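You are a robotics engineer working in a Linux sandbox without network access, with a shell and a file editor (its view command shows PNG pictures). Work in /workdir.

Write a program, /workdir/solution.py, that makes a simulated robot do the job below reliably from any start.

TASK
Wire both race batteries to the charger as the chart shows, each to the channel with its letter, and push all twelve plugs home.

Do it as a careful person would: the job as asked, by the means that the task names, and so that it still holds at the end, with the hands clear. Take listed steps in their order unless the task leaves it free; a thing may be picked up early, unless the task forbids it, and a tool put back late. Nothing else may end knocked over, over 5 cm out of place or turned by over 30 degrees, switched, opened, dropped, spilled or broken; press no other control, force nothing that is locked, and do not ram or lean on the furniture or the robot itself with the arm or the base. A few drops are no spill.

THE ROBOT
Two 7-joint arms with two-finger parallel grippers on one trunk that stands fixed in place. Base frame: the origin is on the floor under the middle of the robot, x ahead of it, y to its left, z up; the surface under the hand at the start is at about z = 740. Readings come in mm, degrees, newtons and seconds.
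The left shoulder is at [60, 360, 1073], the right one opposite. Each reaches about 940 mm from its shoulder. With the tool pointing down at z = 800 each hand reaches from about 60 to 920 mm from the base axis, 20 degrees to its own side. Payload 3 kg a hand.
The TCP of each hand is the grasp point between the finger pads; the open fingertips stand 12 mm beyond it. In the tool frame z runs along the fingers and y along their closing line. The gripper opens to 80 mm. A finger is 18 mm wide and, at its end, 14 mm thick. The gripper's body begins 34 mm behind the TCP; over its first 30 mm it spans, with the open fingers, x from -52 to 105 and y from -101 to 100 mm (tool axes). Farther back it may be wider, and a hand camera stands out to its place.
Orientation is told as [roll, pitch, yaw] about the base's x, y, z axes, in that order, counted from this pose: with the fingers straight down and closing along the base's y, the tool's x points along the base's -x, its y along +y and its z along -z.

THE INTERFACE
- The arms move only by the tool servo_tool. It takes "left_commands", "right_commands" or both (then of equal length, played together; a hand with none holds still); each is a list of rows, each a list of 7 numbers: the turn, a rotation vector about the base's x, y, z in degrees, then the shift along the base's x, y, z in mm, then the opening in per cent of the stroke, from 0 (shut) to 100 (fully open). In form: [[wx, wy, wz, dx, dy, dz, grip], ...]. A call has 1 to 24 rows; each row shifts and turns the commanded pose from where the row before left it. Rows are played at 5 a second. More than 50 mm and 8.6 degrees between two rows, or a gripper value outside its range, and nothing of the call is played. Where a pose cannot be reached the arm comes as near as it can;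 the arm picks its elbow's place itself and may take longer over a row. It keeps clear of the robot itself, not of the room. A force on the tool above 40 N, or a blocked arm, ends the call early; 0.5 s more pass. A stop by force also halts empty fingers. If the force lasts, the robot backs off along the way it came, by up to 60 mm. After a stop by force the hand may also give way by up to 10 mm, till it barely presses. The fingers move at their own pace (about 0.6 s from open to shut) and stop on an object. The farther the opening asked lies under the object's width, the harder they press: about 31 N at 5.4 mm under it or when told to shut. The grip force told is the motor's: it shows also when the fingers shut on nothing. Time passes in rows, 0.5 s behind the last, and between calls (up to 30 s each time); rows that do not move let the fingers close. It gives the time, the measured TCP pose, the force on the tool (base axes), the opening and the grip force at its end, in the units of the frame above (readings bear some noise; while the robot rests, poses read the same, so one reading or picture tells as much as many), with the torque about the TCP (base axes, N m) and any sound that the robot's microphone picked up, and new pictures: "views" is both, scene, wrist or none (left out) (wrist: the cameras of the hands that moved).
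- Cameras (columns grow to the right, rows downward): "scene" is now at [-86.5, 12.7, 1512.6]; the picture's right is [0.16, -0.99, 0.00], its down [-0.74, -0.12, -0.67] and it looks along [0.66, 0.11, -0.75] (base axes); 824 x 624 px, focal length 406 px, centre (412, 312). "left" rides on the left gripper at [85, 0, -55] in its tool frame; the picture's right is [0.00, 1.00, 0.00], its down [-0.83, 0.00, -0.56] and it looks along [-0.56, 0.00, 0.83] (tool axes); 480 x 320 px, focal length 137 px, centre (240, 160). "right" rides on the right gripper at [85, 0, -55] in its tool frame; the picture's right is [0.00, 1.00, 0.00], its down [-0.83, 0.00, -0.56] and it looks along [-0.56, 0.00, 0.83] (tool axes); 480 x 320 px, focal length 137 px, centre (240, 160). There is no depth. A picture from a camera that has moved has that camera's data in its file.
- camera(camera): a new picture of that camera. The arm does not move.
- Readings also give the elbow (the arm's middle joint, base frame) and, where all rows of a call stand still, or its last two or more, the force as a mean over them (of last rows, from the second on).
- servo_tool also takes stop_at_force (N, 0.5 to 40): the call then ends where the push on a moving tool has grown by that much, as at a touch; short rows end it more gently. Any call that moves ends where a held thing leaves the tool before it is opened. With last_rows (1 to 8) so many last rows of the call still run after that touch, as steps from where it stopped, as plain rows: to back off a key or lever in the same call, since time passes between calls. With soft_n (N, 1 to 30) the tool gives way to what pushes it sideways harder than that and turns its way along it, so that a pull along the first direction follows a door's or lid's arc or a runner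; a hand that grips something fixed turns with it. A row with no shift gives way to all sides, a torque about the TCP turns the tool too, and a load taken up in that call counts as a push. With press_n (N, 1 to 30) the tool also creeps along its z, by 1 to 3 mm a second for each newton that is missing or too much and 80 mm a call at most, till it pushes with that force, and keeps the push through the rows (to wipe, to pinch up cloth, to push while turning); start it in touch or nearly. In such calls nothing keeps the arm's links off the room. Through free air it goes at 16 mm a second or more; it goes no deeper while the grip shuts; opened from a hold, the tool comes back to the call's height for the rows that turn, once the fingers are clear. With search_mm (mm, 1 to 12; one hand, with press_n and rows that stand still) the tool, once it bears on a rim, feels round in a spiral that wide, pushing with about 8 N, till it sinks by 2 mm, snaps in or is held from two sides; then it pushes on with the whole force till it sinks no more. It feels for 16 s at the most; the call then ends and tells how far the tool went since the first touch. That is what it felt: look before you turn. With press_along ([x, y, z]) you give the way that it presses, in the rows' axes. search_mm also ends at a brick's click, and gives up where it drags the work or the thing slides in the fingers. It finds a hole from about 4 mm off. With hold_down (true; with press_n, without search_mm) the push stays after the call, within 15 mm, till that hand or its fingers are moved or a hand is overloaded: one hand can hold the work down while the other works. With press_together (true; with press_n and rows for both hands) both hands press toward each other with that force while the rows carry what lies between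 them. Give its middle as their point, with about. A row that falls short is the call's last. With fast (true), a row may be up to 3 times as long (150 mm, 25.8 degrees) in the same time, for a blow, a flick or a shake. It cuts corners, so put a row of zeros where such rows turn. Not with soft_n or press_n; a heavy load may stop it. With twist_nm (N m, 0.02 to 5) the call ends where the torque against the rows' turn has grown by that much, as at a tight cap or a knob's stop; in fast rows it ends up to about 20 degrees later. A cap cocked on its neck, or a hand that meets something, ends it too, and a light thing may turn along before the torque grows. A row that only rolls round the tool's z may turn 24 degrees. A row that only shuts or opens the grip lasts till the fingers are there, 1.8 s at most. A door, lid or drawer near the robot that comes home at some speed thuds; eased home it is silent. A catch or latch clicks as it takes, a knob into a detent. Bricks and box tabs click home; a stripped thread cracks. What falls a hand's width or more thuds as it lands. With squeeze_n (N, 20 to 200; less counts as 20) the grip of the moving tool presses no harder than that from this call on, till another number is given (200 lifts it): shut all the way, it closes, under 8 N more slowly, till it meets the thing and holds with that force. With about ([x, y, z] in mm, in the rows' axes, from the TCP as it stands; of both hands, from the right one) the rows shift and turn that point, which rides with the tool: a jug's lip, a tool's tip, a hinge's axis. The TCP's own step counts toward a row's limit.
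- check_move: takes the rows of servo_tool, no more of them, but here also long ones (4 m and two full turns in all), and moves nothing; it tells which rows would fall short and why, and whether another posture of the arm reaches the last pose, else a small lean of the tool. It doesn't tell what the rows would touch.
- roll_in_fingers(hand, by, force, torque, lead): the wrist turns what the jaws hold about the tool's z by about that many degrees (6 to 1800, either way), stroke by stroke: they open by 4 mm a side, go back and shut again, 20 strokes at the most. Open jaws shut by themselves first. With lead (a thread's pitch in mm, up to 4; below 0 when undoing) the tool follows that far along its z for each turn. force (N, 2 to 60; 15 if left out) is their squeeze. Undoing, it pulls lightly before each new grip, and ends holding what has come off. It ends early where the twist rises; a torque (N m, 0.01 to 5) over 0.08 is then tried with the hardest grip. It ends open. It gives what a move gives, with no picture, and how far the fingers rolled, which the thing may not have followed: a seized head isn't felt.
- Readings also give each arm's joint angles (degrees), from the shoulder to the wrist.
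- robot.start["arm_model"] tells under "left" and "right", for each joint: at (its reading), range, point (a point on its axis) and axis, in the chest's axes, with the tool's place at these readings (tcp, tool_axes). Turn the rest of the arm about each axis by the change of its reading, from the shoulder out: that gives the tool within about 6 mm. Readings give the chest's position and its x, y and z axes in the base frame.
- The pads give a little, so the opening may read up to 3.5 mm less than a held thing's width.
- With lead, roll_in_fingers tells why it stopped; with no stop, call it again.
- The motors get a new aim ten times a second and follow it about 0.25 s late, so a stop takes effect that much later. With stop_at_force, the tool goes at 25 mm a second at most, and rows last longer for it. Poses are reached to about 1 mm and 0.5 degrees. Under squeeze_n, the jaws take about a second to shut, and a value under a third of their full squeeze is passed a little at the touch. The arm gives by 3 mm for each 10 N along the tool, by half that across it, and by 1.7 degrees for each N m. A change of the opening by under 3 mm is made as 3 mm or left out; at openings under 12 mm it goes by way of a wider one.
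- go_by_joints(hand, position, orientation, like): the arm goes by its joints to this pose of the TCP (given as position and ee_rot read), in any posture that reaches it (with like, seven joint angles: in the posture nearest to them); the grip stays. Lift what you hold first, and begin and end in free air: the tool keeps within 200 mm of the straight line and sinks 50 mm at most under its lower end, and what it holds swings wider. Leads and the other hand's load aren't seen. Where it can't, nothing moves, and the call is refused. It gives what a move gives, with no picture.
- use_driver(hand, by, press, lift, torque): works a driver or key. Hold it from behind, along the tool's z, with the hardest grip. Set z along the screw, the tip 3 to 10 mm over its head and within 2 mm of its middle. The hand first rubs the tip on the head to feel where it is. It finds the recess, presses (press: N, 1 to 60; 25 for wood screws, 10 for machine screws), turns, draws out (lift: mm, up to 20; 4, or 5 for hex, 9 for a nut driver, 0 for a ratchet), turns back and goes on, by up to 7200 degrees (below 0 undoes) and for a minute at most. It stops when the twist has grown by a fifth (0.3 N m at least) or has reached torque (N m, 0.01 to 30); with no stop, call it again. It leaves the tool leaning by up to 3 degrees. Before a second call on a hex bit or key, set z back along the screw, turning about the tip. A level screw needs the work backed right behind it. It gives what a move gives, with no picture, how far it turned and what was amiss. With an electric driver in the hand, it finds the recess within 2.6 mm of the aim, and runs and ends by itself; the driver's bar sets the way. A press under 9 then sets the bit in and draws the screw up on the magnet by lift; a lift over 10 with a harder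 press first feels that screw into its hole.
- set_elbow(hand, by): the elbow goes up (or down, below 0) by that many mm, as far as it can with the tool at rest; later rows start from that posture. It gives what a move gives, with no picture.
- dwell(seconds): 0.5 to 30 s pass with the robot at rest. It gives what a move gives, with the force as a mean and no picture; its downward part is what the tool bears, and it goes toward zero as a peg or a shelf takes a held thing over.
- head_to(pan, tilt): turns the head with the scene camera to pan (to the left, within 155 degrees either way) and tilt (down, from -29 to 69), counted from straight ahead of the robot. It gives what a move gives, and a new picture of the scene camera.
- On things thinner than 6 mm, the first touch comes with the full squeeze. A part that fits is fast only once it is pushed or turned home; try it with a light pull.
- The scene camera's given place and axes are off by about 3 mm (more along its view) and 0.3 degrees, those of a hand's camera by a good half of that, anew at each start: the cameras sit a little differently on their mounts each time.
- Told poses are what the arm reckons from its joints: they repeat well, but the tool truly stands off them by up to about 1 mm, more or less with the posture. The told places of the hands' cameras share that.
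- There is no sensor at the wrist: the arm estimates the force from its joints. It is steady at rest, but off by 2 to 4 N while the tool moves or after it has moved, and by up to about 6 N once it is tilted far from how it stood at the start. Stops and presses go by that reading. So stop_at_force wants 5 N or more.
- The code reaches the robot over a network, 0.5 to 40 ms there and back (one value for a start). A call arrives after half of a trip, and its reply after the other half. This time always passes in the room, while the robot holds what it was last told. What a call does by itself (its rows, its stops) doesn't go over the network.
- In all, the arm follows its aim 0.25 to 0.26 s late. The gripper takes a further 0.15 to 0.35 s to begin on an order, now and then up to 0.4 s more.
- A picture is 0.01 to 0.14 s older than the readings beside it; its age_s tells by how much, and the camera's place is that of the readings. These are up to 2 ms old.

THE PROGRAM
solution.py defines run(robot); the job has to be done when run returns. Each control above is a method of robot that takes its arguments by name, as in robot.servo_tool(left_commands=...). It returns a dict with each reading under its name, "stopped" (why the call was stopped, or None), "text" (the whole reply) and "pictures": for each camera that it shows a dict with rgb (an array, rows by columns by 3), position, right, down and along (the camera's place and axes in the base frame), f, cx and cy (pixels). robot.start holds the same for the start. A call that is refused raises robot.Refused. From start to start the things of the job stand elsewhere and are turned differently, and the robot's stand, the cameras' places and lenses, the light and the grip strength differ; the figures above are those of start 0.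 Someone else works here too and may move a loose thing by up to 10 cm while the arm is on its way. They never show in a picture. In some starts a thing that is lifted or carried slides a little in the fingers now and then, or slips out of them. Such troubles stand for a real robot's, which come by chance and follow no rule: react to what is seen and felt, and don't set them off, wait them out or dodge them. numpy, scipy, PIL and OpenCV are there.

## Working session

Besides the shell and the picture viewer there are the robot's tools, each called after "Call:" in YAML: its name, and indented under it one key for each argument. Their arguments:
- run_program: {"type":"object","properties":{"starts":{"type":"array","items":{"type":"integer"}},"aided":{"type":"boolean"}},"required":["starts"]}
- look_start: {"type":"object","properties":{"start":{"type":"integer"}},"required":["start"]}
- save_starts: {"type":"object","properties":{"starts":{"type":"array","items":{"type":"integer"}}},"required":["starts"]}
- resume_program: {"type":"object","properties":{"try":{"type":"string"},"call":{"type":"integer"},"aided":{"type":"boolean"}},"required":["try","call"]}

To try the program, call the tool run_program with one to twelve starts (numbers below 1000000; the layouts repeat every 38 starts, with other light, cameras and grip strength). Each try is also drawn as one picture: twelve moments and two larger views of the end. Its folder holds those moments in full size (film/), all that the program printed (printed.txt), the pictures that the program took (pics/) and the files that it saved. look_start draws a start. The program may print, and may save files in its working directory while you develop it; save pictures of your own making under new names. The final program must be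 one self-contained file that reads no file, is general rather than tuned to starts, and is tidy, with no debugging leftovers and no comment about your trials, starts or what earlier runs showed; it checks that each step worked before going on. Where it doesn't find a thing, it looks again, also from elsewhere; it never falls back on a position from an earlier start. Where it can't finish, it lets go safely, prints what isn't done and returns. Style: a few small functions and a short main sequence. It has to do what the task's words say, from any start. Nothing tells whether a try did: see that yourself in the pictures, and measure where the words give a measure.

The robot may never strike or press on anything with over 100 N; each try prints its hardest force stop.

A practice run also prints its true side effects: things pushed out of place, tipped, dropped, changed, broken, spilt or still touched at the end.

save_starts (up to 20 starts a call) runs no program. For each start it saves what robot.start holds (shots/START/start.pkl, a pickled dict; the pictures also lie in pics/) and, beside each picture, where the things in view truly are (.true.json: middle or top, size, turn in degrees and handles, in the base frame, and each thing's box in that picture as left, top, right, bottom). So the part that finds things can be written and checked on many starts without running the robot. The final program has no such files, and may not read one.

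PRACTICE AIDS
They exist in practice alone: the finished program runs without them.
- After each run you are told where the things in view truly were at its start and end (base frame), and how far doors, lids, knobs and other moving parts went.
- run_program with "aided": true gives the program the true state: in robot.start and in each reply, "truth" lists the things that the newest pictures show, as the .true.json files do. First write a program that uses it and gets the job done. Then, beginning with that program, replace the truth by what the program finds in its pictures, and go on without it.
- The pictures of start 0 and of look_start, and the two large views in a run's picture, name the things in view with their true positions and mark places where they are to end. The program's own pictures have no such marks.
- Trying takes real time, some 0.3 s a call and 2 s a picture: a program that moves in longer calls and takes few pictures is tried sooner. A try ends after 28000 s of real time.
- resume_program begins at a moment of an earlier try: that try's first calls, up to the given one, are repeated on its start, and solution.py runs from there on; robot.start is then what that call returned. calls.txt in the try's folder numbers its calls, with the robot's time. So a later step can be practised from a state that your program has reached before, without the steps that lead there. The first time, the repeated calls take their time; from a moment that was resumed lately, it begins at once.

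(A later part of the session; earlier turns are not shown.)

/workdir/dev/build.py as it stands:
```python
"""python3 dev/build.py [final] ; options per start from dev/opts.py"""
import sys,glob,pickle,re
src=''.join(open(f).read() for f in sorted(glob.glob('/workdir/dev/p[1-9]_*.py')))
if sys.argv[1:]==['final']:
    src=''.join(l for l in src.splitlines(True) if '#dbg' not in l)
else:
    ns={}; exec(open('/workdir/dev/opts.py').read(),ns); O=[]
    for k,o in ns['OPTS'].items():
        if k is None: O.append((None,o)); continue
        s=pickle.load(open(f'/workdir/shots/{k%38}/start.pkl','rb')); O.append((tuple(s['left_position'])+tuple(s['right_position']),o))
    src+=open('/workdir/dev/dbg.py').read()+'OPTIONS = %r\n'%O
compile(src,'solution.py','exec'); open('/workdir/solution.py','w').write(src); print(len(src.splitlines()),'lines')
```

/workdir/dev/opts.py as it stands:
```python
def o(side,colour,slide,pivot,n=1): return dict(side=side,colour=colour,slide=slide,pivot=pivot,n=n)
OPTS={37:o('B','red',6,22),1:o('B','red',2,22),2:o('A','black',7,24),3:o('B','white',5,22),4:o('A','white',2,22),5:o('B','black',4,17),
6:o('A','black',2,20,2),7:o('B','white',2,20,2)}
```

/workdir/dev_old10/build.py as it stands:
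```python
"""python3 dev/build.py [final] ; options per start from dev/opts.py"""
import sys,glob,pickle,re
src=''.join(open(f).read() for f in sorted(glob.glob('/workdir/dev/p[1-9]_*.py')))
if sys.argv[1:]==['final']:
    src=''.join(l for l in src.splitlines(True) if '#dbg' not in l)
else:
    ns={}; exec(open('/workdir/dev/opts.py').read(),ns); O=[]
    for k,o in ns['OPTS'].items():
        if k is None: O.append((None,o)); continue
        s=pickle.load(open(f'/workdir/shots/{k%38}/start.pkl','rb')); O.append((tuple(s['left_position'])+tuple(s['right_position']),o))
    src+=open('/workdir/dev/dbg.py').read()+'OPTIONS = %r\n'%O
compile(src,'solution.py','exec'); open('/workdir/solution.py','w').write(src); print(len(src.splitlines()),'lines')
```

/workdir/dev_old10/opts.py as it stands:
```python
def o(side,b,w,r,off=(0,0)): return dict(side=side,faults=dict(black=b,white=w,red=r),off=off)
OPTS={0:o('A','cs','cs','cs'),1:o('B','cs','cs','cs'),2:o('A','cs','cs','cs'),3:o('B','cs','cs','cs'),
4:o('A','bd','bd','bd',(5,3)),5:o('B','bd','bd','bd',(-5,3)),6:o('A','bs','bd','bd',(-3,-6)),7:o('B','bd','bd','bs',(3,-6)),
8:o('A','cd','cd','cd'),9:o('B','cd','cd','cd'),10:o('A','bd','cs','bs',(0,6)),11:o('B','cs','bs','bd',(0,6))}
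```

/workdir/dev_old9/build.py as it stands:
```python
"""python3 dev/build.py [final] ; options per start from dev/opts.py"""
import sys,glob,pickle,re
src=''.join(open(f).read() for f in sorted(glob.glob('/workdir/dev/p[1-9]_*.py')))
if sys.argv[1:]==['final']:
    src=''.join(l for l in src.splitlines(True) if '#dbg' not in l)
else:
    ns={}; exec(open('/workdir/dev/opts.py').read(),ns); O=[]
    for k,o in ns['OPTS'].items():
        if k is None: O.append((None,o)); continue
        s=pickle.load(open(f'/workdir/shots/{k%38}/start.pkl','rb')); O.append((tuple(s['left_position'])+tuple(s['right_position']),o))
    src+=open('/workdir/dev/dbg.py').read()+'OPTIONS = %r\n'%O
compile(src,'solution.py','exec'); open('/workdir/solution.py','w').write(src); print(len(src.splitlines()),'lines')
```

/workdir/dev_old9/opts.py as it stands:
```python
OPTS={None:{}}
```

```bash
cd /workdir; cat dev/p2_view.py dev/p3_plug.py
```

```text
# ---------------------------------------------------------------- pictures

class View:
    """A picture and its camera. A hand's picture also knows the tool's pose and the finger gap."""

    def __init__(self, picture, hand=None):
        self.rgb = np.asarray(picture["rgb"], np.float32)
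        self.f, self.centre = picture["f"], np.array([picture["cx"], picture["cy"]]) - 0.5
        self.told = (np.array(picture["position"], float),
                     np.stack([picture["right"], picture["down"], picture["along"]], 1))
        self.at, self.axes = self.told
        self.signs = {}
        if hand is not None:
            self.tcp, self.tool, self.gap = hand.at, hand.axes, hand.gap
            self.correct(hand.mount)

    def correct(self, mount):
        """Allow for the camera's shift and turn on its mount, both in the camera's own axes."""
        at, axes = self.told
        self.at = at + axes @ mount[:3]
        self.axes = axes @ Rotation.from_rotvec(mount[3:], degrees=True).as_matrix()

    def pixel(self, points):
        local = (points - self.at) @ self.axes
        return self.centre + self.f * local[..., :2] / np.maximum(local[..., 2:], 5.0)

    def sample(self, image, points):
        """The image's values where a grid of points appears; zero outside the picture."""
        pixel = np.clip(self.pixel(points), -9, 9999).astype(np.float32)
        return cv2.remap(image, pixel[..., 0], pixel[..., 1], cv2.INTER_LINEAR)

    def cover(self, *shapes):
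        """The pixels that these convex shapes hide."""
        mask = np.zeros(self.rgb.shape[:2], np.uint8)
        for points in shapes:
            cv2.fillConvexPoly(mask, cv2.convexHull(np.rint(self.pixel(points)).astype(np.int32)), 1)
        return mask > 0

    def own_hand(self, margin=2.0):
        side = self.gap / 2
        finger = np.vstack([corners((-9 - margin, side - 1, -8), (9 + margin, side + 14 + margin, 12 + margin)),
                            corners((-11, side + 3, -36), (11, side + 28, -30))])
        shapes = (finger, finger * [1, -1, 1], corners((-25, -104, -50), (23, 104, -34)))
        return self.cover(*[self.tcp + shape @ self.tool.T for shape in shapes])


def plane(frame, xs, ys):
    """A grid of points in a frame's x-y plane; rows run along x."""
    x, y = np.meshgrid(xs, ys, indexing="ij")
    return frame.outward(np.stack([x, y, 0 * x], -1))


def spot_batteries(view, mat):
    """Rough frames of both batteries from a wide view: the nearest blue and green bars."""
    grid = plane(Frame(UP * (mat + SOCKET_HEIGHT["A"])), np.arange(300, 1000, 3), np.arange(-700, 700, 3))
    r, g, b = np.moveaxis(np.log(view.sample(view.rgb, grid) + 8), -1, 0)
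    found = {}
    for letter, mask in (("A", (b - r > 0.55) & (b - g > 0.2)), ("B", (g - r > 0.5) & (g - b > 0.3))):
        labels, count = ndimage.label(ndimage.binary_closing(mask, iterations=2))
        blobs = [grid[labels == k] for k in range(1, count + 1)]
        bars = [blob.mean(0) for blob in blobs if 250 < len(blob) < 1400 and np.ptp(blob[:, 1]) > 100]
        if not bars:
            return None
        found[letter] = min(bars, key=lambda point: point[0])
    across = found["A"] - found["B"]
    if not 130 < np.linalg.norm(across) < 260:
        return None
    yaw = (np.degrees(np.arctan2(across[1], across[0])) % 180.0) - 90.0
    return {letter: Frame(Frame(point, yaw).outward([10, -16, 0]), yaw) for letter, point in found.items()}


PAINT = {"red": (160, 35, 30), "black": (20, 20, 22), "white": (178, 180, 177),
         "A": (33, 80, 142), "B": (32, 110, 52), "charger": (36, 41, 48)}


def socket_pattern(part, colour, step):
    """How a socket looks from straight in front; columns run along the slot."""
    line = (np.arange(4 * int(19 / step)) + 0.5) * step / 4
    along, across = np.meshgrid(line - line.mean(), line - line.mean())
    radius = np.hypot(along, across)
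    image = np.full(radius.shape + (3,), PAINT[part], np.float32)
    image[radius < 8.0] = PAINT["white"]
    if colour == "white":
        image[(abs(along) < 5.2) & (abs(across) < 3.0)] = PAINT["black"]
    else:
        image[(radius < 7.6) & (radius > 3.1)] = PAINT[colour]
        image[radius < 2.5] = PAINT["black"]
    return cv2.GaussianBlur(cv2.resize(image, None, fx=0.25, fy=0.25, interpolation=cv2.INTER_AREA), (0, 0), 0.6 / step)


def socket_match(view, socket, part, colour, reach, step=0.5):
    """How well a socket's pattern fits at each point of its face within reach, and those points."""
    pattern = socket_pattern(part, colour, step)
    line = np.arange(len(pattern) + 2 * int(reach / step)) * step
    along, across = np.meshgrid(line - line.mean(), line - line.mean())
    grid = socket.outward(np.stack([0 * along, along, across], -1))
    match = cv2.matchTemplate(view.sample(view.rgb, grid), pattern, cv2.TM_CCOEFF_NORMED)
    return match, ndimage.uniform_filter(grid, (2, 2, 1))[len(pattern) // 2:, len(pattern) // 2:]


def sight_socket(view, socket, part, colour, reach):
    """The pixel of a socket's middle, or None where it is not plainly seen."""
    sight = socket.at - view.at
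    if sight @ socket.axes[:, 0] < 0.33 * np.linalg.norm(sight) or np.linalg.norm(sight) > 270:
        return None
    match, grid = socket_match(view, socket, part, colour, reach)
    row, column = np.unravel_index(match.argmax(), match.shape)
    if match.max() < 0.72 or min(row, column) == 0 or max(row, column) == len(match) - 1:
        return None
    point = grid[row, column].copy()
    for (before, best, after), way in ((match[row - 1:row + 2, column], grid[1, 0] - grid[0, 0]),
                                       (match[row, column - 1:column + 2], grid[0, 1] - grid[0, 0])):
        point += way * 0.5 * (before - after) / min(before - 2 * best + after, -1e-6)
    return view.pixel(point)


def battery_top(view, battery, margin=0):
    """The lettering on a battery as seen from straight above, at two pixels to the mm."""
    grid = plane(battery, *[np.arange(low - margin, high + margin, 0.5) for low, high in np.transpose(BATTERY_BOX)[:2]])
    shade = np.log(view.sample(view.rgb, grid)[..., 0] + 20)
    return np.clip(cv2.GaussianBlur(shade, (0, 0), 1.5) - cv2.GaussianBlur(shade, (0, 0), 10), -0.4, 0.4)


def follow_lettering(bench, letter, view, reach=30):
    """Shift all parts by as much as this battery's lettering has moved. Returns whether that was found."""
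    match = cv2.matchTemplate(battery_top(view, bench.parts[letter], reach), bench.lettering, cv2.TM_CCOEFF_NORMED)
    if match.max() < 0.3:
        return False
    shift = bench.parts[letter].axes[:, :2] @ (np.divide(np.unravel_index(match.argmax(), match.shape), 2) - reach)
    bench.parts = {part: replace(frame, at=frame.at + shift) for part, frame in bench.parts.items()}
    note("   lettering %.2f" % match.max(), shift[:2])  #dbg
    return True


def marks(bench, part):
    """The empty sockets of a part that stand out from their ground."""
    return [key for key in bench.sockets(part) if key not in bench.home and (part, key[2]) != ("charger", "black")]


def search_part(bench, part, view, reach):
    """Move a part's frame to where its red and white sockets fit best, within reach of where it was."""
    start = bench.parts[part]
    redness = np.log(view.rgb[..., 0] + 8) - np.log(view.rgb[..., 1] + 8)
    maps = {"red": np.clip(redness / 0.6, 0, 1), "black": np.clip(1 - view.rgb.max(-1) / 80, 0, 1),
            "white": np.clip(view.rgb.min(-1) / 110, 0, 1)}
    ring = [(np.cos(a), np.sin(a)) for a in np.arange(8) * np.pi / 4]
    line = np.arange(-reach, reach + 1, 1.5)
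    shifts = plane(Frame(np.zeros(3)), line, line)
    best = (-np.inf, start)
    for yaw in start.yaw + np.arange(-6, 7, 2.0):
        bench.parts[part] = Frame(start.at, yaw)
        score = 0
        for key in marks(bench, part):
            socket = bench.socket(*key)
            for (radius, weight), (c, s) in itertools.product(((6.0, 1.0), (10.5, -1.0)), ring):
                score = score + weight * view.sample(maps[key[2]], socket.outward([0, radius * c, radius * s]) + shifts)
        if np.max(score) > best[0]:
            best = (np.max(score), Frame(start.at + shifts.reshape(-1, 3)[np.argmax(score)], yaw))
    bench.parts[part] = best[1]


def fit_parts(bench, groups, views, mount=None, reach=6.0):
    """Move each group of parts as one piece to fit its sockets in these views.

    Given a mount, fit it and the mat's height too. Returns how many sightings of each group agree with the fit.
    """
    sightings = [(view, key, sight_socket(view, bench.socket(*key), part, key[2], reach))
                 for view in views for part in bench.parts for key in marks(bench, part)]
    sightings = [sighting for sighting in sightings if sighting[2] is not None]
    before = dict(bench.parts)
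    spread = np.array([12.0, 8.0, 1.5] * len(groups) + ([] if mount is None else [2, 2, 2.5, 0.25, 0.25, 0.25, 4]))
    start = np.zeros(len(spread))
    if mount is not None:
        start[-7:-1] = mount

    def misfit(values):
        rise = 0.0 if mount is None else values[-1]
        for group, (x, y, yaw) in zip(groups, values[:3 * len(groups)].reshape(-1, 3)):
            middle = np.mean([before[part].at for part in group], axis=0)
            moved = Frame(middle + [x, y, rise], yaw)
            bench.parts.update({part: Frame(moved.outward(before[part].at - middle), before[part].yaw + yaw) for part in group})
        if mount is not None:
            mount[:] = values[-7:-1]
            for view in views:
                view.correct(mount)
        errors = [(view.pixel(bench.socket(*key).at) - pixel) / 0.4 for view, key, pixel in sightings]
        return np.concatenate(errors + [values / spread])

    errors = misfit(least_squares(misfit, start, loss="soft_l1").x)[:2 * len(sightings)].reshape(-1, 2)
    agree = [key[0] for (_, key, _), error in zip(sightings, errors) if np.linalg.norm(error) < 4]
    DEBUG.append(("fit", [(key[0][0] + key[1] + key[2][0], (0.4 * error).round(1).tolist()) for (_, key, _), error in zip(sightings, errors)]))  #dbg
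    return [sum(part in group for part in agree) for group in groups]


# ---------------------------------------------------------------- finding plugs

def on_board(view, bench, low, high):
    """The pixels whose rays meet the mat's plane between these bounds."""
    rows, columns = np.indices(view.rgb.shape[:2])
    rays = np.dstack([columns - view.centre[0], rows - view.centre[1], np.full(rows.shape, view.f)]) @ view.axes.T
    points = bench.board.inward(view.at + rays * (view.at[2] - bench.mat) / np.maximum(-rays[..., 2:], 1e-3))
    return np.all((points[..., :2] > low) & (points[..., :2] < high), axis=-1)


def plain_signs(view, bench, hidden):
    """For each plug colour and for gold, an image from -1 (not that colour) to 1, judged against the mat."""
    log = np.log(view.rgb + 6)
    mat = on_board(view, bench, (-140, -380), (140, 380)) & ~hidden
    log -= np.median(log[mat if mat.sum() > 500 else ~hidden], axis=0)
    soft = cv2.GaussianBlur(log, (0, 0), 1.0)
    plain = ((np.ptp(soft, axis=-1) < 0.09) & (abs(soft.mean(-1)) < 0.5) & ~hidden).astype(np.float32)
    light = cv2.GaussianBlur(plain * log.mean(-1), (0, 0), 12) / (cv2.GaussianBlur(plain, (0, 0), 12) + 0.01)
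    r, g, b = np.moveaxis(log, -1, 0) - light
    tint = soft[..., 0] - soft[..., 1]
    signs = {"red": (r - g - 0.5) / 0.3,
             "black": np.min([(9 * np.clip(tint, -0.025, 0.08) - g - 0.58) / 0.25, (-0.1 - g) / 0.12, (0.35 - r + g) / 0.1], 0),
             "white": np.minimum((r - 0.6 * b - 0.09) / 0.09, (0.42 - np.maximum(r - b, r - g)) / 0.1),
             "gold": np.minimum(r - b - 0.28, g - b - 0.17) / 0.15}
    return {name: np.clip(sign, -1, 1).astype(np.float32) for name, sign in signs.items()}


def colour_signs(view, bench, height):
    """The plain signs, but 0 where a loose plug at this height could not be told from other things."""
    raised = height > bench.mat + RAISED
    if raised not in view.signs:
        always = view.own_hand() | view.cover(*[box.corners() for box in bench.seated()])
        hidden = always | view.cover(*[box.corners() for box in bench.bodies()])
        signs = plain_signs(view, bench, hidden)
        if raised:
            hidden &= always | ~view.cover(*[bench.parts[letter].outward(corners(*BATTERY_BOX) * [1, 1, 0]) for letter in "AB"])
        view.signs[raised] = {name: sign * ~hidden for name, sign in signs.items()}
    return view.signs[raised]


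def plug_shapes(colour):
    """The convex pieces of a plug: body, tail, a stub of cable and nose."""
    ring = np.array([(0, np.cos(a), np.sin(a)) for a in np.arange(6) * np.pi / 3])
    body = corners((-PLUG_BODY, -6, -PLUG_HALF_HEIGHT), (0, 6, PLUG_HALF_HEIGHT))
    tail = np.vstack([3.8 * ring - [PLUG_BODY, 0, 0], 2.4 * ring - [PLUG_TAIL, 0, 0]])
    cable = np.vstack([1.6 * ring - [PLUG_TAIL, 0, 0], 1.6 * ring - [PLUG_TAIL + 15, 0, 0]])
    if colour == "white":
        return body, tail, cable, corners((0, -4.6, -2.7), (NOSE[colour], 4.6, 2.7))
    return body, tail, cable, np.vstack([2 * ring, 2 * ring + [NOSE[colour] - 0.5, 0, 0]])


def coverage(outline, pixels):
    """How much of each pixel lies inside the convex hull of some image points."""
    hull = cv2.convexHull(outline.astype(np.float32))[:, 0].astype(float)
    edges = np.roll(hull, -1, 0) - hull
    normals = edges[:, ::-1] * [-1, 1] / (np.linalg.norm(edges, axis=1, keepdims=True) + 1e-9)
    depth = (pixels @ normals.T - (hull * normals).sum(1)).min(1)
    return np.clip(0.5 + depth / 1.5, 0, 1)


def plug_scorer(view, bench, colour, near):
    """A function that tells which share of a plug's outline in this view is filled with the right colours.

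    A patch of the colour that is much wider than a plug scores less.
    """
    signs, shapes = colour_signs(view, bench, near.at[2]), plug_shapes(colour)
    region = view.cover(near.outward(corners((-56, -17, -9), (24, 17, 15))))
    pixels = np.argwhere(region)[:, ::-1].astype(float)
    own, gold = signs[colour][region], signs["gold"][region]
    full = cv2.contourArea(cv2.convexHull(view.pixel(near.outward(shapes[0])).astype(np.float32))) * 1.25 + 1
    beside = near.outward(np.linspace([(-24, y, 0) for y in (-36, -14, 14, 36)], [(0, y, 0) for y in (-36, -14, 14, 36)], 12))
    spill = np.maximum(view.sample(signs[colour], beside), 0).mean(0).reshape(2, 2).min(1).max()

    def score(plug):
        body, tail, cable, nose = (coverage(view.pixel(plug.outward(points)), pixels) for points in shapes)
        rest = np.maximum(np.maximum(body, tail), 0.7 * cable)
        if colour == "white":
            return np.maximum(rest, nose) @ own / full - spill
        return (rest @ own + 2.5 * np.maximum(nose - rest, 0) @ gold) / full - spill
    return score


def fit_plug(views, bench, colour, guess):
    """The frame near a guess in which a plug fits these views best, and its score in each of them."""
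    scorers = [plug_scorer(view, bench, colour, guess) for view in views]
    stiff = 0.002 if len(views) > 1 else 0.05

    def plug_at(v):
        return swivelled(replace(guess, at=guess.at + v[:3]), 3 * v[3], 3 * v[4])

    def cost(v):
        return stiff * (np.hypot(v[2], 0.5) + np.hypot(v[4], 0.5)) - np.mean([score(plug_at(v)) for score in scorers])

    simplex = np.vstack([np.zeros(5), 2.0 * np.eye(5)])
    best = minimize(cost, np.zeros(5), method="Nelder-Mead",
                    options={"initial_simplex": simplex, "xatol": 0.1, "fatol": 1e-3, "maxfev": 300})
    plug = plug_at(best.x)
    return plug, [score(plug) for score in scorers]


def plug_guesses(view, bench, colour, centre, reach):
    """Frames where a plug of this colour may lie, the likeliest first."""
    line = np.arange(-reach, reach + 1, 1.5)
    grid = plane(Frame(centre), line, line)
    signs = colour_signs(view, bench, centre[2])
    own, gold = ((view.sample(signs[name], grid) + 1) * (view.sample(abs(signs[name]) + 1, grid) > 1) / 2
                 for name in (colour, "gold"))
    offsets = plane(Frame(np.zeros(3)), *[np.arange(-33, 34, 1.5)] * 2)
    yaws, scores = np.arange(0, 360, 10.0), []
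    for yaw in yaws:
        x, y, _ = np.moveaxis(offsets @ turn(yaw), -1, 0)
        zones = ((abs(x) < 11) & (abs(y) < 5.5), (abs(x) < 12) & (abs(abs(y) - 13) < 2.5), (abs(x + 21) < 8) & (abs(y) < 2),
                 (abs(x + 25) < 5) & (abs(abs(y) - 6.5) < 1.5), (abs(x - 27) < 4) & (abs(y) < 4), (abs(x - 19) < 6) & (abs(y) < 2))
        body, flanks, tail, neck, ahead, pin = (zone.astype(np.float32) / zone.sum() for zone in zones)
        score = cv2.filter2D(own, -1, body - 0.5 * flanks + 0.15 * (tail - neck - ahead))
        scores.append(score if colour == "white" else score + cv2.filter2D(gold, -1, 0.25 * pin))
    best, which = np.max(scores, 0), np.argmax(scores, 0)
    x, y, _ = np.moveaxis(bench.board.inward(grid), -1, 0)
    peaks = np.argwhere((best == ndimage.maximum_filter(best, 11)) & (best > 0.5) & (x > -165) & (x < 148) & (abs(y) < 430))
    peaks = sorted(map(tuple, peaks), key=lambda peak: -best[peak])[:6]
    return [Frame(grid[peak], yaws[which[peak]]) for peak in peaks]


def find_plugs(view, bench, colour, centre, reach):
    """The loose plugs of one colour that a view shows within reach of a point and at its height, each with its score."""
    found = []
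    for middle in plug_guesses(view, bench, colour, centre, reach):
        shoulder = PLUG_BODY / 2 - (NOSE[colour] / 3 if colour == "white" else 0)
        guesses = [Frame(Frame(middle.at, yaw).outward([shoulder, 0, 0]), yaw) for yaw in (middle.yaw, middle.yaw + 180)]
        fits = [fit_plug([view], bench, colour, guess) for guess in guesses
                if plug_scorer(view, bench, colour, guess)(guess) > -0.1]
        if fits:
            plug, (score,) = max(fits, key=lambda fit: fit[1])
            DEBUG.append(("plug", colour, plug.outward([-9.5 if colour != "white" else -12.5, 0, 0]).round(1), round(wrap(plug.yaw)), np.round([f[1][0] for f in fits], 2).tolist()))  #dbg
            borne = plug.at[2] < bench.mat + RAISED or min(box.distance(plug.at) for box in bench.bodies()) < 24
            if score > 0.42 and borne and abs(bench.board.inward(plug.at)[0]) < 162 and all(np.linalg.norm(plug.at - other.at) > 9 for _, other in found):
                found.append((score, plug))
    return found


def droops(view, plug):
    """Whether the back of a held plug shows below the place that this frame gives it, as after it has slid in the fingers."""
    def shades(drops):
        grid = plug.outward([[(-PLUG_BODY, y, -PLUG_HALF_HEIGHT - drop) for y in (-8.5, -4, 0, 4, 8.5)] for drop in drops])
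        return np.log(view.sample(view.rgb, grid) + 12)

    own = np.median(shades(np.arange(-4, -1, 0.5))[:, 1:4], axis=(0, 1))
    unlike = np.linalg.norm(shades(np.arange(2, 5.6, 0.5)) - own, axis=-1)
    note("   droop %.2f" % (np.median(unlike[:, 1:4].max(1)) / np.median(unlike[:, [0, 4]].mean(1))))  #dbg
    return np.median(unlike[:, 1:4].max(1)) < 0.7 * np.median(unlike[:, [0, 4]].mean(1))
```

```bash
cd /workdir; cat dev/p5_plan.py dev/dbg.py; cat dev/inject2.py; cat dev/sum.py dev/log.sh
```

```text
# ---------------------------------------------------------------- choosing grasps

RELEASE_GAP = 19.0


@dataclass(frozen=True)
class Grasp:
    """How the fingers take a plug.

    They lean toward its tip, and with flip the camera is at the tip's end. Where room is short,
    they are rolled about the plug's axis, skewed about the upright or set farther back.
    """
    lean: float
    flip: bool = False
    roll: float = 0.0
    skew: float = 0.0
    back: float = 0.0

    @property
    def gap(self):
        return (24.0 if abs(self.back) < 10 else 16.0) + abs(self.skew) / 4

    def pose(self, plug):
        plug = swivelled(plug, self.skew)
        sin, cos, tilt = np.sin(np.radians(self.lean)), np.cos(np.radians(self.lean)), np.tan(np.radians(self.roll))
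        height = 12 * cos + 9 * abs(sin) + (self.gap / 2 + 14) * abs(tilt) + 1.0 - PLUG_HALF_HEIGHT
        at = plug.outward([-3.5 - self.back - 12 * max(sin, 0) - 9 * cos, -height * tilt, height])
        if self.flip:
            return np.r_[at, plug.yaw + 180, self.lean - plug.pitch, -self.roll]
        return np.r_[at, plug.yaw, plug.pitch - self.lean, self.roll]

    def pick(self, hand, plug):
        return hand.wound(self.pose(plug))

    def put(self, hand, goal):
        """The pose that gives the gripped plug, which the fingers have squared, this frame."""
        pose = replace(self, skew=0).pose(goal)
        return pose if goal.pitch > 45 else hand.wound(pose)


@dataclass
class Plan:
    """A grasp and the frame that it brings the plug to: home in its socket or, as a detour, on a better place of the mat."""
    grasp: Grasp
    goal: Frame
    detour: bool = False


CHARGER_GRASPS = [Grasp(0), Grasp(7), Grasp(12), Grasp(20)]
BATTERY_GRASPS = [Grasp(20), Grasp(25), Grasp(15), Grasp(30, back=3)]
DETOUR_GRASPS = [Grasp(*choice) for choice in itertools.product((0, 15, 30, -15), (False, True), (0, -8, 8), (0, -15, 15, -30, 30))
                 if not (choice[2] and abs(choice[3]) > 15)]


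def room(poses, gap, obstacles, clutter=()):
    """How much room the hand has to spare in these poses; below zero it is too tight."""
    if clearance(finger_points(gap), poses, [*obstacles, *clutter]) < 0.3:
        return -1.0
    return min(clearance(HAND_BODY, poses, obstacles) - 3.0, clearance(HAND_BODY, poses, clutter) + 3.0, 6.0)


def room_to_pick(hand, bench, grasp, plug, clutter, leads=True):
    pick = grasp.pick(hand, plug)
    return room([pick], grasp.gap, bench.obstacles(leads), clutter) if -203 < hand.sign * pick[3] < 100 else -1.0


def seat_frame(hand, bench, key, side):
    """The frame of a held plug that is home. At a battery, the hand lies this many degrees from straight ahead of it."""
    socket = bench.socket(*key)
    return socket if key[0] == "charger" else Frame(socket.at, socket.yaw - 90 + hand.sign * side, 87.0)


def can_seat(hand, bench, grasp, goal):
    """Whether the hand has room to bring a plug home to this frame and to let it go there, and reach to push on.

    At the charger, it may bend the leads of the battery's plugs aside.
    """
    near = shifted(grasp.put(hand, goal), -3.0 * goal.axes[:, 0])
    start = np.r_[bench.board.outward([-20, 200 * hand.sign, 0])[:2], bench.safe, 0, 0, 0]
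    return (room([near, backed(near, 12)], RELEASE_GAP, bench.obstacles(leads=goal.pitch > 45)) >= 0
            and hand.reaches(start, *hand.route(start, near, bench.safe), shifted(near, 20 * goal.axes[:, 0])))


def choose_seat(hand, bench, key):
    """A frame for a plug that is home, and the grasps that can put it there. A round pin may go in from several sides."""
    for side in [90] if key[0] == "charger" or key[2] == "white" else [90, 75, *range(105, 181, 15)]:
        goal = seat_frame(hand, bench, key, side)
        grasps = [grasp for grasp in (CHARGER_GRASPS if key[0] == "charger" else BATTERY_GRASPS) if can_seat(hand, bench, grasp, goal)]
        if grasps:
            return goal, grasps
    raise Trouble("the hand has no room at the socket")


def free_places(hand, bench, key, plug, clutter):
    """Clear places on the mat that a plug could be brought to, the nearest first.

    A lead that hangs from the charger curves round the battery's end, and turns its loose plug away from there.
    """
    board, solids = bench.board, bench.bodies() + clutter
    bend = board.outward([-100, hand.sign * (105 + 0.55 * abs(CHANNEL_SOCKETS[key[1]][key[2]])), 0])
    tether, line = bench.socket("charger", *key[1:]).at, np.linspace([-50, 0, 0], [20, 0, 0], 8)
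    spots = [board.outward([x, hand.sign * y, PLUG_HALF_HEIGHT]) for x in range(-100, 131, 10) for y in range(170, 301, 10)]
    for spot in sorted(spots, key=lambda spot: np.linalg.norm(spot - plug.at)):
        place = Frame(spot, plug.yaw if key[0] == "charger" else np.degrees(np.arctan2(*(spot - bend)[1::-1])))
        if (np.linalg.norm(spot - plug.at) > 20 and (key[0] == "charger" or np.linalg.norm(spot - tether) < CABLE_REACH)
                and min(box.distance(place.outward(line)).min() for box in solids) > 12):
            yield place


def direct_grasps(hand, bench, seating, plug, clutter):
    """Grasps that can take a plug straight to its socket, the squarest and roomiest first."""
    grasps = [replace(grasp, skew=skew) for grasp in seating for skew in (0, -5, 5, -10, 10, -15, 15, -20, 20)]
    rated = [(abs(grasp.skew) / 10 + 3 * grasp.flip + grasp.back / 3 - min(spare, 4) / 2, grasp) for grasp in grasps
             if (spare := room_to_pick(hand, bench, grasp, plug, clutter)) >= 1]
    return [grasp for _, grasp in sorted(rated, key=lambda pair: pair[0])[:12]]


def detour_grasps(hand, bench, plug, clutter):
    """Grasps that will do to move a plug, the best first: by its body or, where that is hemmed in, by its lead or its nose.

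    At a pinch, the hand may bend the leads of other plugs aside.
    """
    for leads, back in itertools.product((True, False), (0, 24, -22, 45)):
        grasps = [replace(grasp, back=back) for grasp in DETOUR_GRASPS]
        rated = [(abs(grasp.roll) / 4 + grasp.skew ** 2 / 100 + abs(grasp.lean - 5) / 20 + 3 * grasp.flip - min(spare, 3), grasp)
                 for grasp in grasps if (spare := room_to_pick(hand, bench, grasp, plug, clutter, leads)) >= 0]
        for _, grasp in sorted(rated, key=lambda pair: pair[0])[:16]:
            if hand.can_travel(grasp.pick(hand, plug), bench.safe):
                yield grasp


def detours(hand, bench, key, seating, plug, clutter):
    """Ways to bring a plug to a place from which it can be taken to its socket, even if it turns a little there.

    Where the wrist cannot turn it all the way, it is turned part of the way.
    """
    def handy(place):
        return all(any(room_to_pick(hand, bench, grasp, swivelled(place, turned + skew), clutter) >= 3
                       for skew in (0, -10, 10) for grasp in seating) for turned in (-6, 6))

    grasps = list(itertools.islice(detour_grasps(hand, bench, plug, clutter), 3))
    places = list(itertools.islice(filter(handy, free_places(hand, bench, key, plug, clutter)), 2 if grasps else 0))
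    for share, place, grasp in itertools.product((1, 0.5, 0), places, grasps):
        place = swivelled(place, (1 - share) * wrap(plug.yaw - place.yaw))
        if room_to_pick(hand, bench, replace(grasp, skew=0), place, clutter) >= 0:
            yield Plan(grasp, place, detour=True)


def choose_plan(hand, bench, key, plug, clutter, direct):
    """The first plan whose poses the arm can reach."""
    goal, seating = choose_seat(hand, bench, key)
    straight = direct_grasps(hand, bench, seating, plug, clutter) if direct and plug.at[2] < bench.mat + RAISED else []
    for plan in itertools.chain([Plan(grasp, goal) for grasp in straight], detours(hand, bench, key, seating, plug, clutter)):
        pick = plan.grasp.pick(hand, plug)
        if hand.can_travel(pick, bench.safe, *hand.route(pick, plan.grasp.put(hand, plan.goal), bench.safe)):
            return plan
    raise Trouble("the plug lies where it cannot be gripped")


# ---------------------------------------------------------------- development aids
import pickle
from PIL import Image
np.set_printoptions(suppress=True, precision=1, linewidth=250)
DEBUG, OPT, COUNT, STATE = [], {}, [0], {}
def note(*a): print(*a, flush=True)
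def show(view, loose, hand):
    s = 2; im = cv2.resize(view.rgb.astype('u1'), None, fx=s, fy=s, interpolation=cv2.INTER_CUBIC)
    truth = [t for t in STATE.get('truth') or [] if t['name'].endswith('plug')]
    out = []
    for colour, found in loose.items():
        for score, p in found:
            for pts in plug_shapes(colour):
                h = cv2.convexHull((((view.pixel(p.outward(pts)) + .5) * s - .5) * 16).astype(np.int32)); cv2.polylines(im, [h], True, (0, 255, 255), 1, cv2.LINE_AA, 4)
            c = p.outward([-9.5 if colour != 'white' else -12.5, 0, 0]); rel = STATE['bench'].board.inward(c)
            txt = '%s %.2f (%.0f %.0f %.0f) h%.0f p%.0f' % (colour[0], score, *rel, wrap(p.yaw), p.pitch)
            T = [t for t in truth if colour in t['name']]
            if T:
                t = min(T, key=lambda t: np.linalg.norm(c - t['centre'])); e = c - t['centre']
                txt += ' e(%.0f %.0f %.0f)' % tuple(e)
            out.append(txt)
    COUNT[0] += 1; note('  see#%d' % COUNT[0], hand.clock, ' | '.join(out))
    Image.fromarray(im).save('see%03d.jpg' % COUNT[0], quality=85)
    v = View.__new__(View); v.__dict__.update(view.__dict__); v.rgb = view.rgb.astype('u1'); v.signs = {}
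    b = STATE['bench']
    pickle.dump(dict(view=v.__dict__, parts={k: (f.at, f.yaw) for k, f in b.parts.items()}, home=set(b.home), sign=hand.sign, truth=truth, all=STATE.get('truth')), open('see%03d.pkl' % COUNT[0], 'wb'))
    DEBUG.clear()
class Spy:
    def __init__(s, robot): s.r = robot; s.start = robot.start; s.Refused = robot.Refused
    def __getattr__(s, name):
        def call(**k):
            r = getattr(s.r, name)(**k)
            if name == 'camera': STATE['truth'] = r.get('truth')
            return r
        return call
def spy(hand, key, seat):
    """picture from the hand and truth of the held plug against its socket"""
    key = STATE['key'] = key or STATE['key']
    view = View(hand.robot.camera(camera=hand.side)["pictures"][hand.side], hand); show(view, {}, hand)
    T = [t for t in STATE.get('truth') or [] if t['name'] == key[2] + ' plug']
    if T:
        want = STATE['bench'].socket(*key).outward([-9.5 if key[2] != 'white' else -12.5, 0, 0]) + hand.at - seat[:3]
        t = min(T, key=lambda t: np.linalg.norm(want - t['centre']))
        note('   held: truth-want', (t['centre'] - want).round(0), 'tilt', t.get('tilt'), 'yaw', t.get('yaw'))
_run = run
def run(robot):
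    key = tuple(robot.start['left_position']) + tuple(robot.start['right_position'])
    for k, o in OPTIONS:
        if k is None or np.abs(np.subtract(k, key)).max() < 0.6: OPT.update(o)
    note('options', OPT)
    _run(Spy(robot))
    print(' ' * 1500)
def restore(robot, pkl, side):
    """hand, bench from a saved view"""
    d = pickle.load(open('/workdir/runs/' + pkl, 'rb')); robot.start = robot.dwell(seconds=0.5)
    bench = STATE['bench'] = Bench({k: Frame(*v) for k, v in d['parts'].items()}, set(d['home']))
    h = Hand(robot, side); h.aim = h.wound(h.aim); at, axes = d['view']['told']
    h.mount[:] = np.r_[(d['view']['at'] - at) @ axes, Rotation.from_matrix(axes.T @ d['view']['axes']).as_rotvec(degrees=True)]
    return h, bench
def truth(robot, side, name):
    return [(t['centre'], t['yaw'], t['tilt']) for t in robot.camera(camera=side)['truth'] if t['name'] == name]
def lettering(bench, pkl, letter):
    d = pickle.load(open('/workdir/runs/' + pkl, 'rb')); v = View.__new__(View); v.__dict__.update(d['view']); v.rgb = v.rgb.astype('f4')
    bench.lettering = battery_top(v, Frame(*d['parts'][letter]))
_grip = grip
def grip(hand, plug, grasp):
    slide, pivot = OPT['slide'], OPT['pivot']
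    OPT['n'] -= 1
    if OPT['n'] == 0:
        pose = hand.wound(replace(grasp, lean=grasp.lean - pivot).pose(plug))
        local = (plug.outward([-12, 0, 0]) - grasp.pose(plug)[:3]) @ tool_axes(grasp.pose(plug)) + [0, 0, slide]
        pose[:3] = plug.outward([-12, 0, 0]) - tool_axes(pose) @ local
        pose[2] = max(pose[2], bench_z(plug, grasp.lean - pivot))
        hand.settle(pose)
        hand.jaws(0); note('INJECT', slide, pivot, hand.gap)
        hand.move(shifted(hand.aim, 25 * UP), shifted(grasp.pick(hand, plug), 40 * UP), pace=10.0)
        return grasp, np.zeros(3)
    return _grip(hand, plug, grasp)
def bench_z(plug, lean): return Grasp(lean).pose(replace(plug, pitch=0))[2] - 0.5
def _run(robot):
    hands, home = {"A": Hand(robot, "left"), "B": Hand(robot, "right")}, set()
    for hand in hands.values():
        withdraw(hand)
    letter = OPT['side']; hand, other = hands[letter], hands['AB'.replace(letter, '')]
    bench = measure(robot, hand, letter, home)
    key = ('charger', letter, OPT['colour'])
    try:
        if OPT['n'] == 1:
            stand_by(other, bench, key); try_plug(hand, other, bench, key, None)
        else:
            connect(hand, other, bench, letter, OPT['colour'])
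    except Trouble as t:
        print('side', letter, ':', t)
    print('not home:', missing(home, letter, [OPT['colour']]))
TRIES = 7
"""one line per try: plans, troubles, stops"""
import sys,re,glob
for run in sorted(sum((glob.glob('runs/'+g) for g in sys.argv[1:]),[])):
    out=[]
    for l in open(f'{run}/printed.txt'):
        m=re.search(r"plan \('(\w+)', '(.)', '(\w+)'\).* (True|False)$",l.strip())
        if m: out.append(' '+m.group(1)[0]+m.group(3)[0]+('~' if m.group(4)=='True' else ''))
        elif re.search(r'pushed \S+ True',l): out.append('+')
        elif re.search(r'pushed \S+ False',l): out.append('-')
        elif l.lstrip().startswith('peck'): out.append('.')
        elif l.lstrip().startswith('waggle'): out.append('w')
        elif 'regrip' in l: out.append('R')
        elif 'caught' in l and l.startswith(' '): out.append('C')
        elif 'heard' in l and 'heard None' not in l and 'snap' not in l: out.append('[%s]'%l.split('heard')[1][:12])
        elif re.match(r'\w+ plug of|side ',l): out.append('{%s}'%' '.join(l.split(':')[-1].split()[-3:]))
        elif 'held thing left' in l: out.append('SLIP')
        elif 'passed its limit' in l: out.append('F40')
        elif 'levelled' in l: out.append('L')
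        elif l.startswith('INJECT'): out.append('<'+l.split()[-1]+'>')
        elif l.startswith('all tw') or 'Error' in l or l.startswith('not '): out.append(' '+l.strip())
    s=''.join(out).replace('+R','+'); s=re.sub(r'((?: \w+~?)?\{[^}]*\})\1+',lambda m:m.group(1)+'x%d'%(len(m.group(0))//len(m.group(1))),s)
    print(run[5:]+':'+s)
#!/bin/bash
# compact log of a run: dev/log.sh NAME [width] [extra pattern to drop]
sed -e 's/np.float64//g; s/, 0.0, 0, 0.0)/)/g; s/False/F/g; s/True/T/g; s/array(//g; s/  */ /g; s/heard None //; s/row [0-9]* (\(left\|right\) hand): //; s/it sank and bears again.*; th[e]* /sank /; s/\.\([] ]\)/\1/g; s/\[ /[/g; s/ p-\?0 / /g; s/truth-want //' runs/$1/printed.txt | grep -v '^ *$' | grep -v '^ see#[0-9]* [0-9.]* *$' | grep -v "^ step\|^options\|^survey\|^ hold\|sank${3:+\|$3}" | uniq | cut -c1-${2:-170}
```

```bash
cd /workdir; echo 'OPTS={}' > dev/opts.py; python3 dev/build.py final; ls runs | tail -20; sed -e 's/np.float64//g; s/  */ /g' runs/046_start4/printed.txt | grep -v '^ *$' | cut -c1-150 | sed -n 1,70p
```

```text
1364 lines
044_start3
044_start4
044_start5
044_start6
044_start7
044_start8
044_start9
045_start1
045_start2
045_start3
045_start37
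045_start4
046_start1
046_start2
046_start3
046_start37
046_start4
046_start5
046_start6
046_start7
options {'side': 'A', 'colour': 'white', 'slide': 2, 'pivot': 22, 'n': 1}
survey 29.1 [18, 9, 17] [-0.7 1.7 1.1 0.1 0.1 -0.2] {'A': ([660.3, 93.2, 774.6], (1.3)), 'B': ([664.0, -71.1, 774.6], (1.1)), 'charger': ([778.4, 31.7
 see#1 43.1 r 0.89 (-113 215 6) h-89 p-0 e(0 -0 1) | r 0.94 (-71 215 5) h-89 p-0 e(1 -0 1) | b 0.80 (125 215 5) h-88 p-0 e(0 -0 1) | b 0.82 (83 215 5)
plan ('charger', 'A', 'white') (0, False, 0.0, 0, 0.0) [31. 28. 32.] 1 False
 see#2 48.0 w 0.84 (-15 218 6) h-89 p2 e(0 -1 1)
INJECT 2 22 11.0
 see#3 72.4 
 held: truth-want [-1. -0. -3.] tilt 112 yaw -88.0
 droop 0.71
 hold 78.4 [ 6.4 2.9 13.5]
 step [-12.9 -0.2 0.1] [0.5 0.3 0.7] [ 2.5 2.5 16. ]
 step [-11. 0. 0.1] [1. 0. 0.1] [7.5 6. 9.3]
 step [-9.4 0. 0.5] [ 1.5 -0.1 -0.1] [-0.2 0.7 18.9]
 step [-7.2 -0.3 0.2] [ 1.2 -0.2 0.2] [ 6.3 5.9 10.1]
 step [-7. -0.4 0.3] [-2.8 0.3 0.3] [ 2.7 2.9 14.7]
 step [-6.4 -0.5 -1.2] [-7.2 0.9 0.9] [ 1.2 1.4 17.9]
 step [-6. -0.2 -2.1] [-11.1 2.2 0.3] [ 1. 1.3 17. ]
 step [-5.6 0. -2.6] [-15.3 3. 0.4] [-0.6 0.6 17.7]
 step [-5.2 -0.2 -2.5] [-18.1 3.4 0.4] [ 1.1 1.5 16.3]
 step [-4.8 0.1 -4.5] [-17.3 2.7 -1.8] [ 3.3 2.6 14.8]
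 step [-3.3 -0.2 -4.5] [-20.7 3.2 0.9] [ 3. 1.2 16. ]
 step [-1.5 -0.5 -4.3] [-15.5 1.7 -4.4] [6.6 4. 9.8]
 step [-0.6 -0.6 -4.7] [-17.7 1.6 -4.7] [8.1 3.9 9.4]
 step [ 0.8 -1.1 -5. ] [-19.9 3.2 1.2] [ 6.9 -0.6 18.1]
 step [ 1.7 -1.2 -4.8] [-21.8 3.6 -0.9] [ 6.9 0.8 14.6]
 step [ 1.9 -1.2 -4.9] [-23.6 2.3 0.1] [ 6.4 1.1 14.5]
 peck 94.5 (0, 0) touch 0.0 easy 2.4 depth 9.9 force 24
 regrip 94.5 9.9 24
 pushed 99.6 False [-8.1 -1.5 -5. ] 0.0
 see#4 100.3 
 held: truth-want [ 6. -1. -21.] tilt 83 yaw -101.0
side A : the fingers do not hold the plug squarely (gap 0.0 mm)
not home: [('charger', 'A', 'white'), ('A', 'A', 'white')]
```

```bash
cd /workdir; dev/log.sh 046_start1 150; echo; dev/log.sh 046_start7 150 | head -70
```

```text
 see#1 42.1 r 1.08 (27 -216 6) h91 e(-0 -1 1) | r 1.12 (-15 -216 6) h91 e(-0 -1 1) | b 0.84 (-71 -215 5) h92 e(0 -1 0) | b 0.65 (-113 -215 6) h92 e(0 
plan ('charger', 'B', 'red') (0, F) [31 -28 32] 1 F
 see#2 46.8 r 0.86 (-15 -216 5) h91 p-1 e(-0 -1 0)
INJECT 2 22 11.2
 held: [1 -0 -0] tilt 112 yaw -89.0
 droop 0.93
 peck 84.0 (0, 0) touch 0.0 easy 1.8 depth 1.8 force 12
 pushed 84.7 F [-18 -0.3 0.2] 11.2
 held: [2 -0 -1] tilt 112 yaw -89.0
 touch 93.6 [0.2 0.1 8.4] [1.1 0.2 1.5] 11.2
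 pressed 99.2 [2.9 0.6 4.8] [0.4 -0.4 20.5] 11.2
 pressed 104.9 [4.4 1.1 4.2] [-4 -0.9 19.5] 11.2
 levelled
 held: [1 0 -1] tilt 99 yaw -89.0
 peck 127.9 (0, 0) touch 0.0 easy 4.8 depth 7.2 force 26
 regrip 127.9 7.2 26
 pushed 141.4 T [-0.5 -0.4 -0.9] 11.2
not home: [('B', 'B', 'red')]

 lettering 0.91 [0 0]
follow 40.3 9 [-0 0.1 0 ] -0.0
 see#2 48.6 r 1.08 (27 -215 5) h90 e(-0 -1 1) | r 1.04 (-15 -216 5) h90 e(0 -2 1) | b 0.76 (-70 -215 5) h91 e(1 -1 1) | b 0.62 (-112 -215 5) h91 e(1 -
plan ('charger', 'B', 'white') (0, F) [31 -92 32] 0 F
 see#3 53.6 w 0.86 (83 -218 6) h89 e(55 -436 1)
 gripped 59.6 10.9 [0.1 -0 -0.3] 0
 held: [-16 310 -27] tilt 90 yaw 180.0
 droop 1.30
 peck 87.8 (0, 0) touch 0.0 easy 4.4 depth 8.9 force 10
 pushed 87.8 T [0.9 0.3 0.1] 10.9
 lettering 0.80 [0.5 -0.5]
follow 103.5 7 [0.3 -0.2 0 ] -0.1
 see#6 108.1 r 1.10 (-15 -214 6) h89 e(0 -0 1) | r 0.96 (27 -217 5) h90 e(-0 -2 1) | b 0.79 (-70 -215 5) h90 e(1 -1 1) | b 0.46 (-113 -215 5) h90 e(0 
plan ('B', 'B', 'white') (0, F, 8, 0, 0) [100 -230 6] -20 T
 see#7 116.7 w 0.98 (55 -197 8) h-7 p1 e(27 -415 4)
 lay down at 45
 lettering 0.88 [0.5 -0 ]
follow 136.6 8 [0.3 -0.1 0 ] 0.0
 see#9 141.2 r 0.95 (-15 -215 6) h89 e(0 -1 1) | r 0.83 (27 -216 5) h90 e(-0 -2 1) | w 0.92 (87 -223 6) h-18 e(59 -441 1)
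plan ('B', 'B', 'white') (15, F, 0.0, 15, 0.0) [-86 -100 25] -90 F
 see#10 148.5 w 0.83 (87 -223 5) h-17 e(59 -441 0)
INJECT 2 20 10.9
 held: [72 319 -49] tilt 90 yaw -180.0
 droop 0.97
 peck 180.4 (0, 0) touch -1.1 easy -1.1 depth -1.0 force 26
 peck 190.9 (2.2, 0) touch -1.1 easy -0.2 depth -0.1 force 25
 peck 200.6 (-2.2, 0) touch -1.1 easy -1.0 depth -1.0 force 26
 peck 211.1 (1.1, 1.9) touch -1.3 easy -1.3 depth -0.9 force 24
 peck 220.9 (-1.1, -1.9) touch -1.3 easy -1.2 depth -1.1 force 26
 peck 230.6 (-1.1, 1.9) touch -1.3 easy -0.9 depth -0.8 force 24
 peck 240.4 (1.1, -1.9) touch -1.3 easy -1.1 depth -1.1 force 25
 peck 251.6 (4.4, 0) touch -1.3 easy 0.8 depth 1.4 force 24
 peck 262.1 (-4.4, 0) touch -1.3 easy -0.9 depth -0.8 force 24
 pushed 262.8 F [-0.3 -5.1 12.5] 10.9
 held: [72 323 -45] tilt 90 yaw -180.0
 lay down at 90
white plug of battery B: the plug did not click home
 lettering 0.80 [-0 -0.5]
follow 283.0 7 [-0.3 -0.4 0 ] -0.1
 see#14 287.6 r 1.12 (27 -215 6) h91 e(0 -1 1) | r 1.09 (-15 -216 5) h90 e(0 -2 1) | b 0.77 (-70 -215 5) h90 e(1 -1 1) | b 0.58 (-112 -215 5) h91 e(1 
plan ('B', 'B', 'white') (0, F, 8, 0, 0) [100 -230 6] -20 T
 see#15 296.0 w 0.76 (57 -198 12) h-14 p20 e(29 -416 7)
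 lay down at 45
 lettering 0.86 [-0 -0.5]
follow 316.4 8 [-0.3 -0.4 0 ] 0.1
 see#17 321.0 r 0.96 (27 -215 6) h90 e(0 -1 1) | r 0.98 (-15 -215 5) h90 e(0 -1 1) | b 0.64 (-112 -215 5) h91 e(1 -1 1) | b 0.70 (-70 -214 6) h90 e(1 
plan ('B', 'B', 'white') (0, F, 8, 0, 0) [100 -240 6] -23 T
 see#18 329.6 w 0.74 (73 -216 13) h-18 p18 e(45 -434 8)
 lay down at 45
 lettering 0.85 [-0 -0.5]
follow 350.2 8 [-0.2 -0.3 0 ] 0.0
 see#20 354.9 r 1.02 (-15 -215 6) h90 e(0 -0 1) | r 0.89 (27 -215 6) h90 e(1 -1 1) | b 0.60 (-112 -215 5) h91 e(1 -1 1) | b 0.56 (-70 -214 5) h90 e(1 
plan ('B', 'B', 'white') (15, F, 0.0, -20, 0.0) [-86 -100 25] -90 F
 see#21 363.4 w 0.73 (71 -221 12) h-20 p20 e(43 -439 7)
 gripped 372.3 11.2 [2.7 0 4.9] 15
 held: [72 318 -49] tilt 90 yaw -179.0
 droop 0.65
 lay down at 90
white plug of battery B: the plug has slid in the fingers
 lettering 0.84 [-0 -0.5]
follow 401.9 8 [-0.1 -0.4 0 ] 0.1
 see#24 406.5 r 0.93 (27 -215 6) h90 e(0 -1 1) | r 0.79 (-15 -216 6) h90 e(0 -2 1) | b 0.50 (-71 -214 5) h90 e(1 -0 1) | b 0.45 (-113 -215 5) h90 e(1 
plan ('B', 'B', 'white') (15, F, 0.0, -15, 0.0) [-86 -100 25] -90 F
 see#25 415.4 w 0.51 (64 -219 16) h-27 p32 e(36 -437 11)
 gripped 423.9 11.9 [2.3 0 4.7] 15
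 held: [72 318 -50] tilt 90 yaw -180.0
 peck 444.4 (0, 0) touch 0.0 easy 0.4 depth 0.5 force 23
 peck 455.6 (2.2, 0) touch -0.1 easy -0.0 depth 0.1 force 26
 peck 467.7 (-2.2, 0) touch -0.1 easy 1.2 depth 1.9 force 24
 peck 478.9 (1.1, 1.9) touch -0.1 easy 0.4 depth 0.5 force 23
```

```bash
cd /workdir; for s in 37 1 2 3 5; do echo "== $s"; dev/log.sh 046_start$s 120 'see#\|plan\|hold'; done
```

```text
== 37
INJECT 6 22 10.6
 held: [-0 0 -6] tilt 112 yaw -88.0
 droop 0.38
 unreachable right hand would fall short: row 2 (row 2: the arm is stretched; short by 8.0 mm and 0.0 degrees; no clear 
 touch 77.3 [0.2 0.5 11.8] [0 0 0.6] 10.6
 pressed 83.7 [1.2 1 8 ] [-2 -1.6 20.2] 10.8
 out of reach right 91.0 [790.9 -17.1 821.6]
 pressed 91.0 [1 0.6 3.2] [3.5 -1.5 8.7] 11.5
 levelled
 held: [-1 0 -2] tilt 89 yaw -90.0
 peck 118.8 (0, 0) touch 0.0 easy 3.4 depth 15.9 force 8
 pushed 118.8 T [1.9 -0 2.2] 10.8
not home: [('B', 'B', 'red')]
== 1
INJECT 2 22 11.2
 held: [1 -0 -0] tilt 112 yaw -89.0
 droop 0.93
 peck 84.0 (0, 0) touch 0.0 easy 1.8 depth 1.8 force 12
 pushed 84.7 F [-18 -0.3 0.2] 11.2
 held: [2 -0 -1] tilt 112 yaw -89.0
 touch 93.6 [0.2 0.1 8.4] [1.1 0.2 1.5] 11.2
 pressed 99.2 [2.9 0.6 4.8] [0.4 -0.4 20.5] 11.2
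 pressed 104.9 [4.4 1.1 4.2] [-4 -0.9 19.5] 11.2
 levelled
 held: [1 0 -1] tilt 99 yaw -89.0
 peck 127.9 (0, 0) touch 0.0 easy 4.8 depth 7.2 force 26
 regrip 127.9 7.2 26
 pushed 141.4 T [-0.5 -0.4 -0.9] 11.2
not home: [('B', 'B', 'red')]
== 2
INJECT 7 24 10.4
 held: [0 -0 -7] tilt 114 yaw -91.0
 droop 0.40
 touch 73.1 [0.3 0.1 13.8] [-0.8 -0.2 -0.3] 10.4
 pressed 79.6 [2.9 -0.8 9.3] [1.6 2.1 19.7] 10.8
 pressed 87.9 [5.7 -1.6 4.1] [-4.6 5 21.6] 11.5
 levelled
 held: [-0 -0 -4] tilt 89 yaw -90.0
 peck 108.3 (0, 0) touch 0.0 easy 1.9 depth 1.9 force 10
 peck 116.4 (2.2, 0) touch 0.0 easy 2.2 depth 2.2 force 11
 peck 126.4 (-2.2, 0) touch 0.0 easy 11.2 depth 15.2 force 7
 pushed 126.4 T [1.2 -0.3 2.9] 10.8
not home: [('A', 'A', 'black')]
== 3
INJECT 5 22 11.1
 held: [-16 309 -27] tilt 90 yaw -180.0
 droop 0.32
 touch 74.5 [0.5 0.5 11.7] [-0.4 -2 1.8] 10.8
 pressed 82.8 [3.1 1.4 4.2] [-1.5 0.1 22.5] 11.1
 pressed 90.0 [3.2 1.5 0.3] [-6.3 -1.7 20.5] 11.9
 levelled
 held: [-16 310 -28] tilt 90 yaw -180.0
 peck 112.8 (0, 0) touch 0.0 easy 5.8 depth 10.3 force 8
 pushed 112.8 T [2.3 0 -0.7] 11.3
not home: [('B', 'B', 'white')]
== 5
INJECT 4 17 10.9
 held: [1 -0 -3] tilt 107 yaw -90.0
 droop 0.84
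 peck 82.8 (0, 0) touch 0.0 easy 0.3 depth 0.3 force 11
 pushed 83.7 F [-18.4 0.4 0.8] 10.9
 held: [1 -0 -4] tilt 107 yaw -90.0
 touch 92.7 [0.6 -0.2 9.2] [-1 0.5 0.3] 10.9
 pressed 98.6 [3.2 0.3 5.9] [-0.4 -1.9 19.3] 11.1
 pressed 106.3 [4.1 0.9 2.4] [-8.4 -2.7 21.1] 11.8
 levelled
 held: [-1 -0 -0] tilt 90 yaw -89.0
 peck 130.1 (0, 0) touch 0.0 easy 10.4 depth 14.0 force 6
 pushed 130.1 T [0 -0.8 1 ] 11.1
not home: [('B', 'B', 'black')]
```

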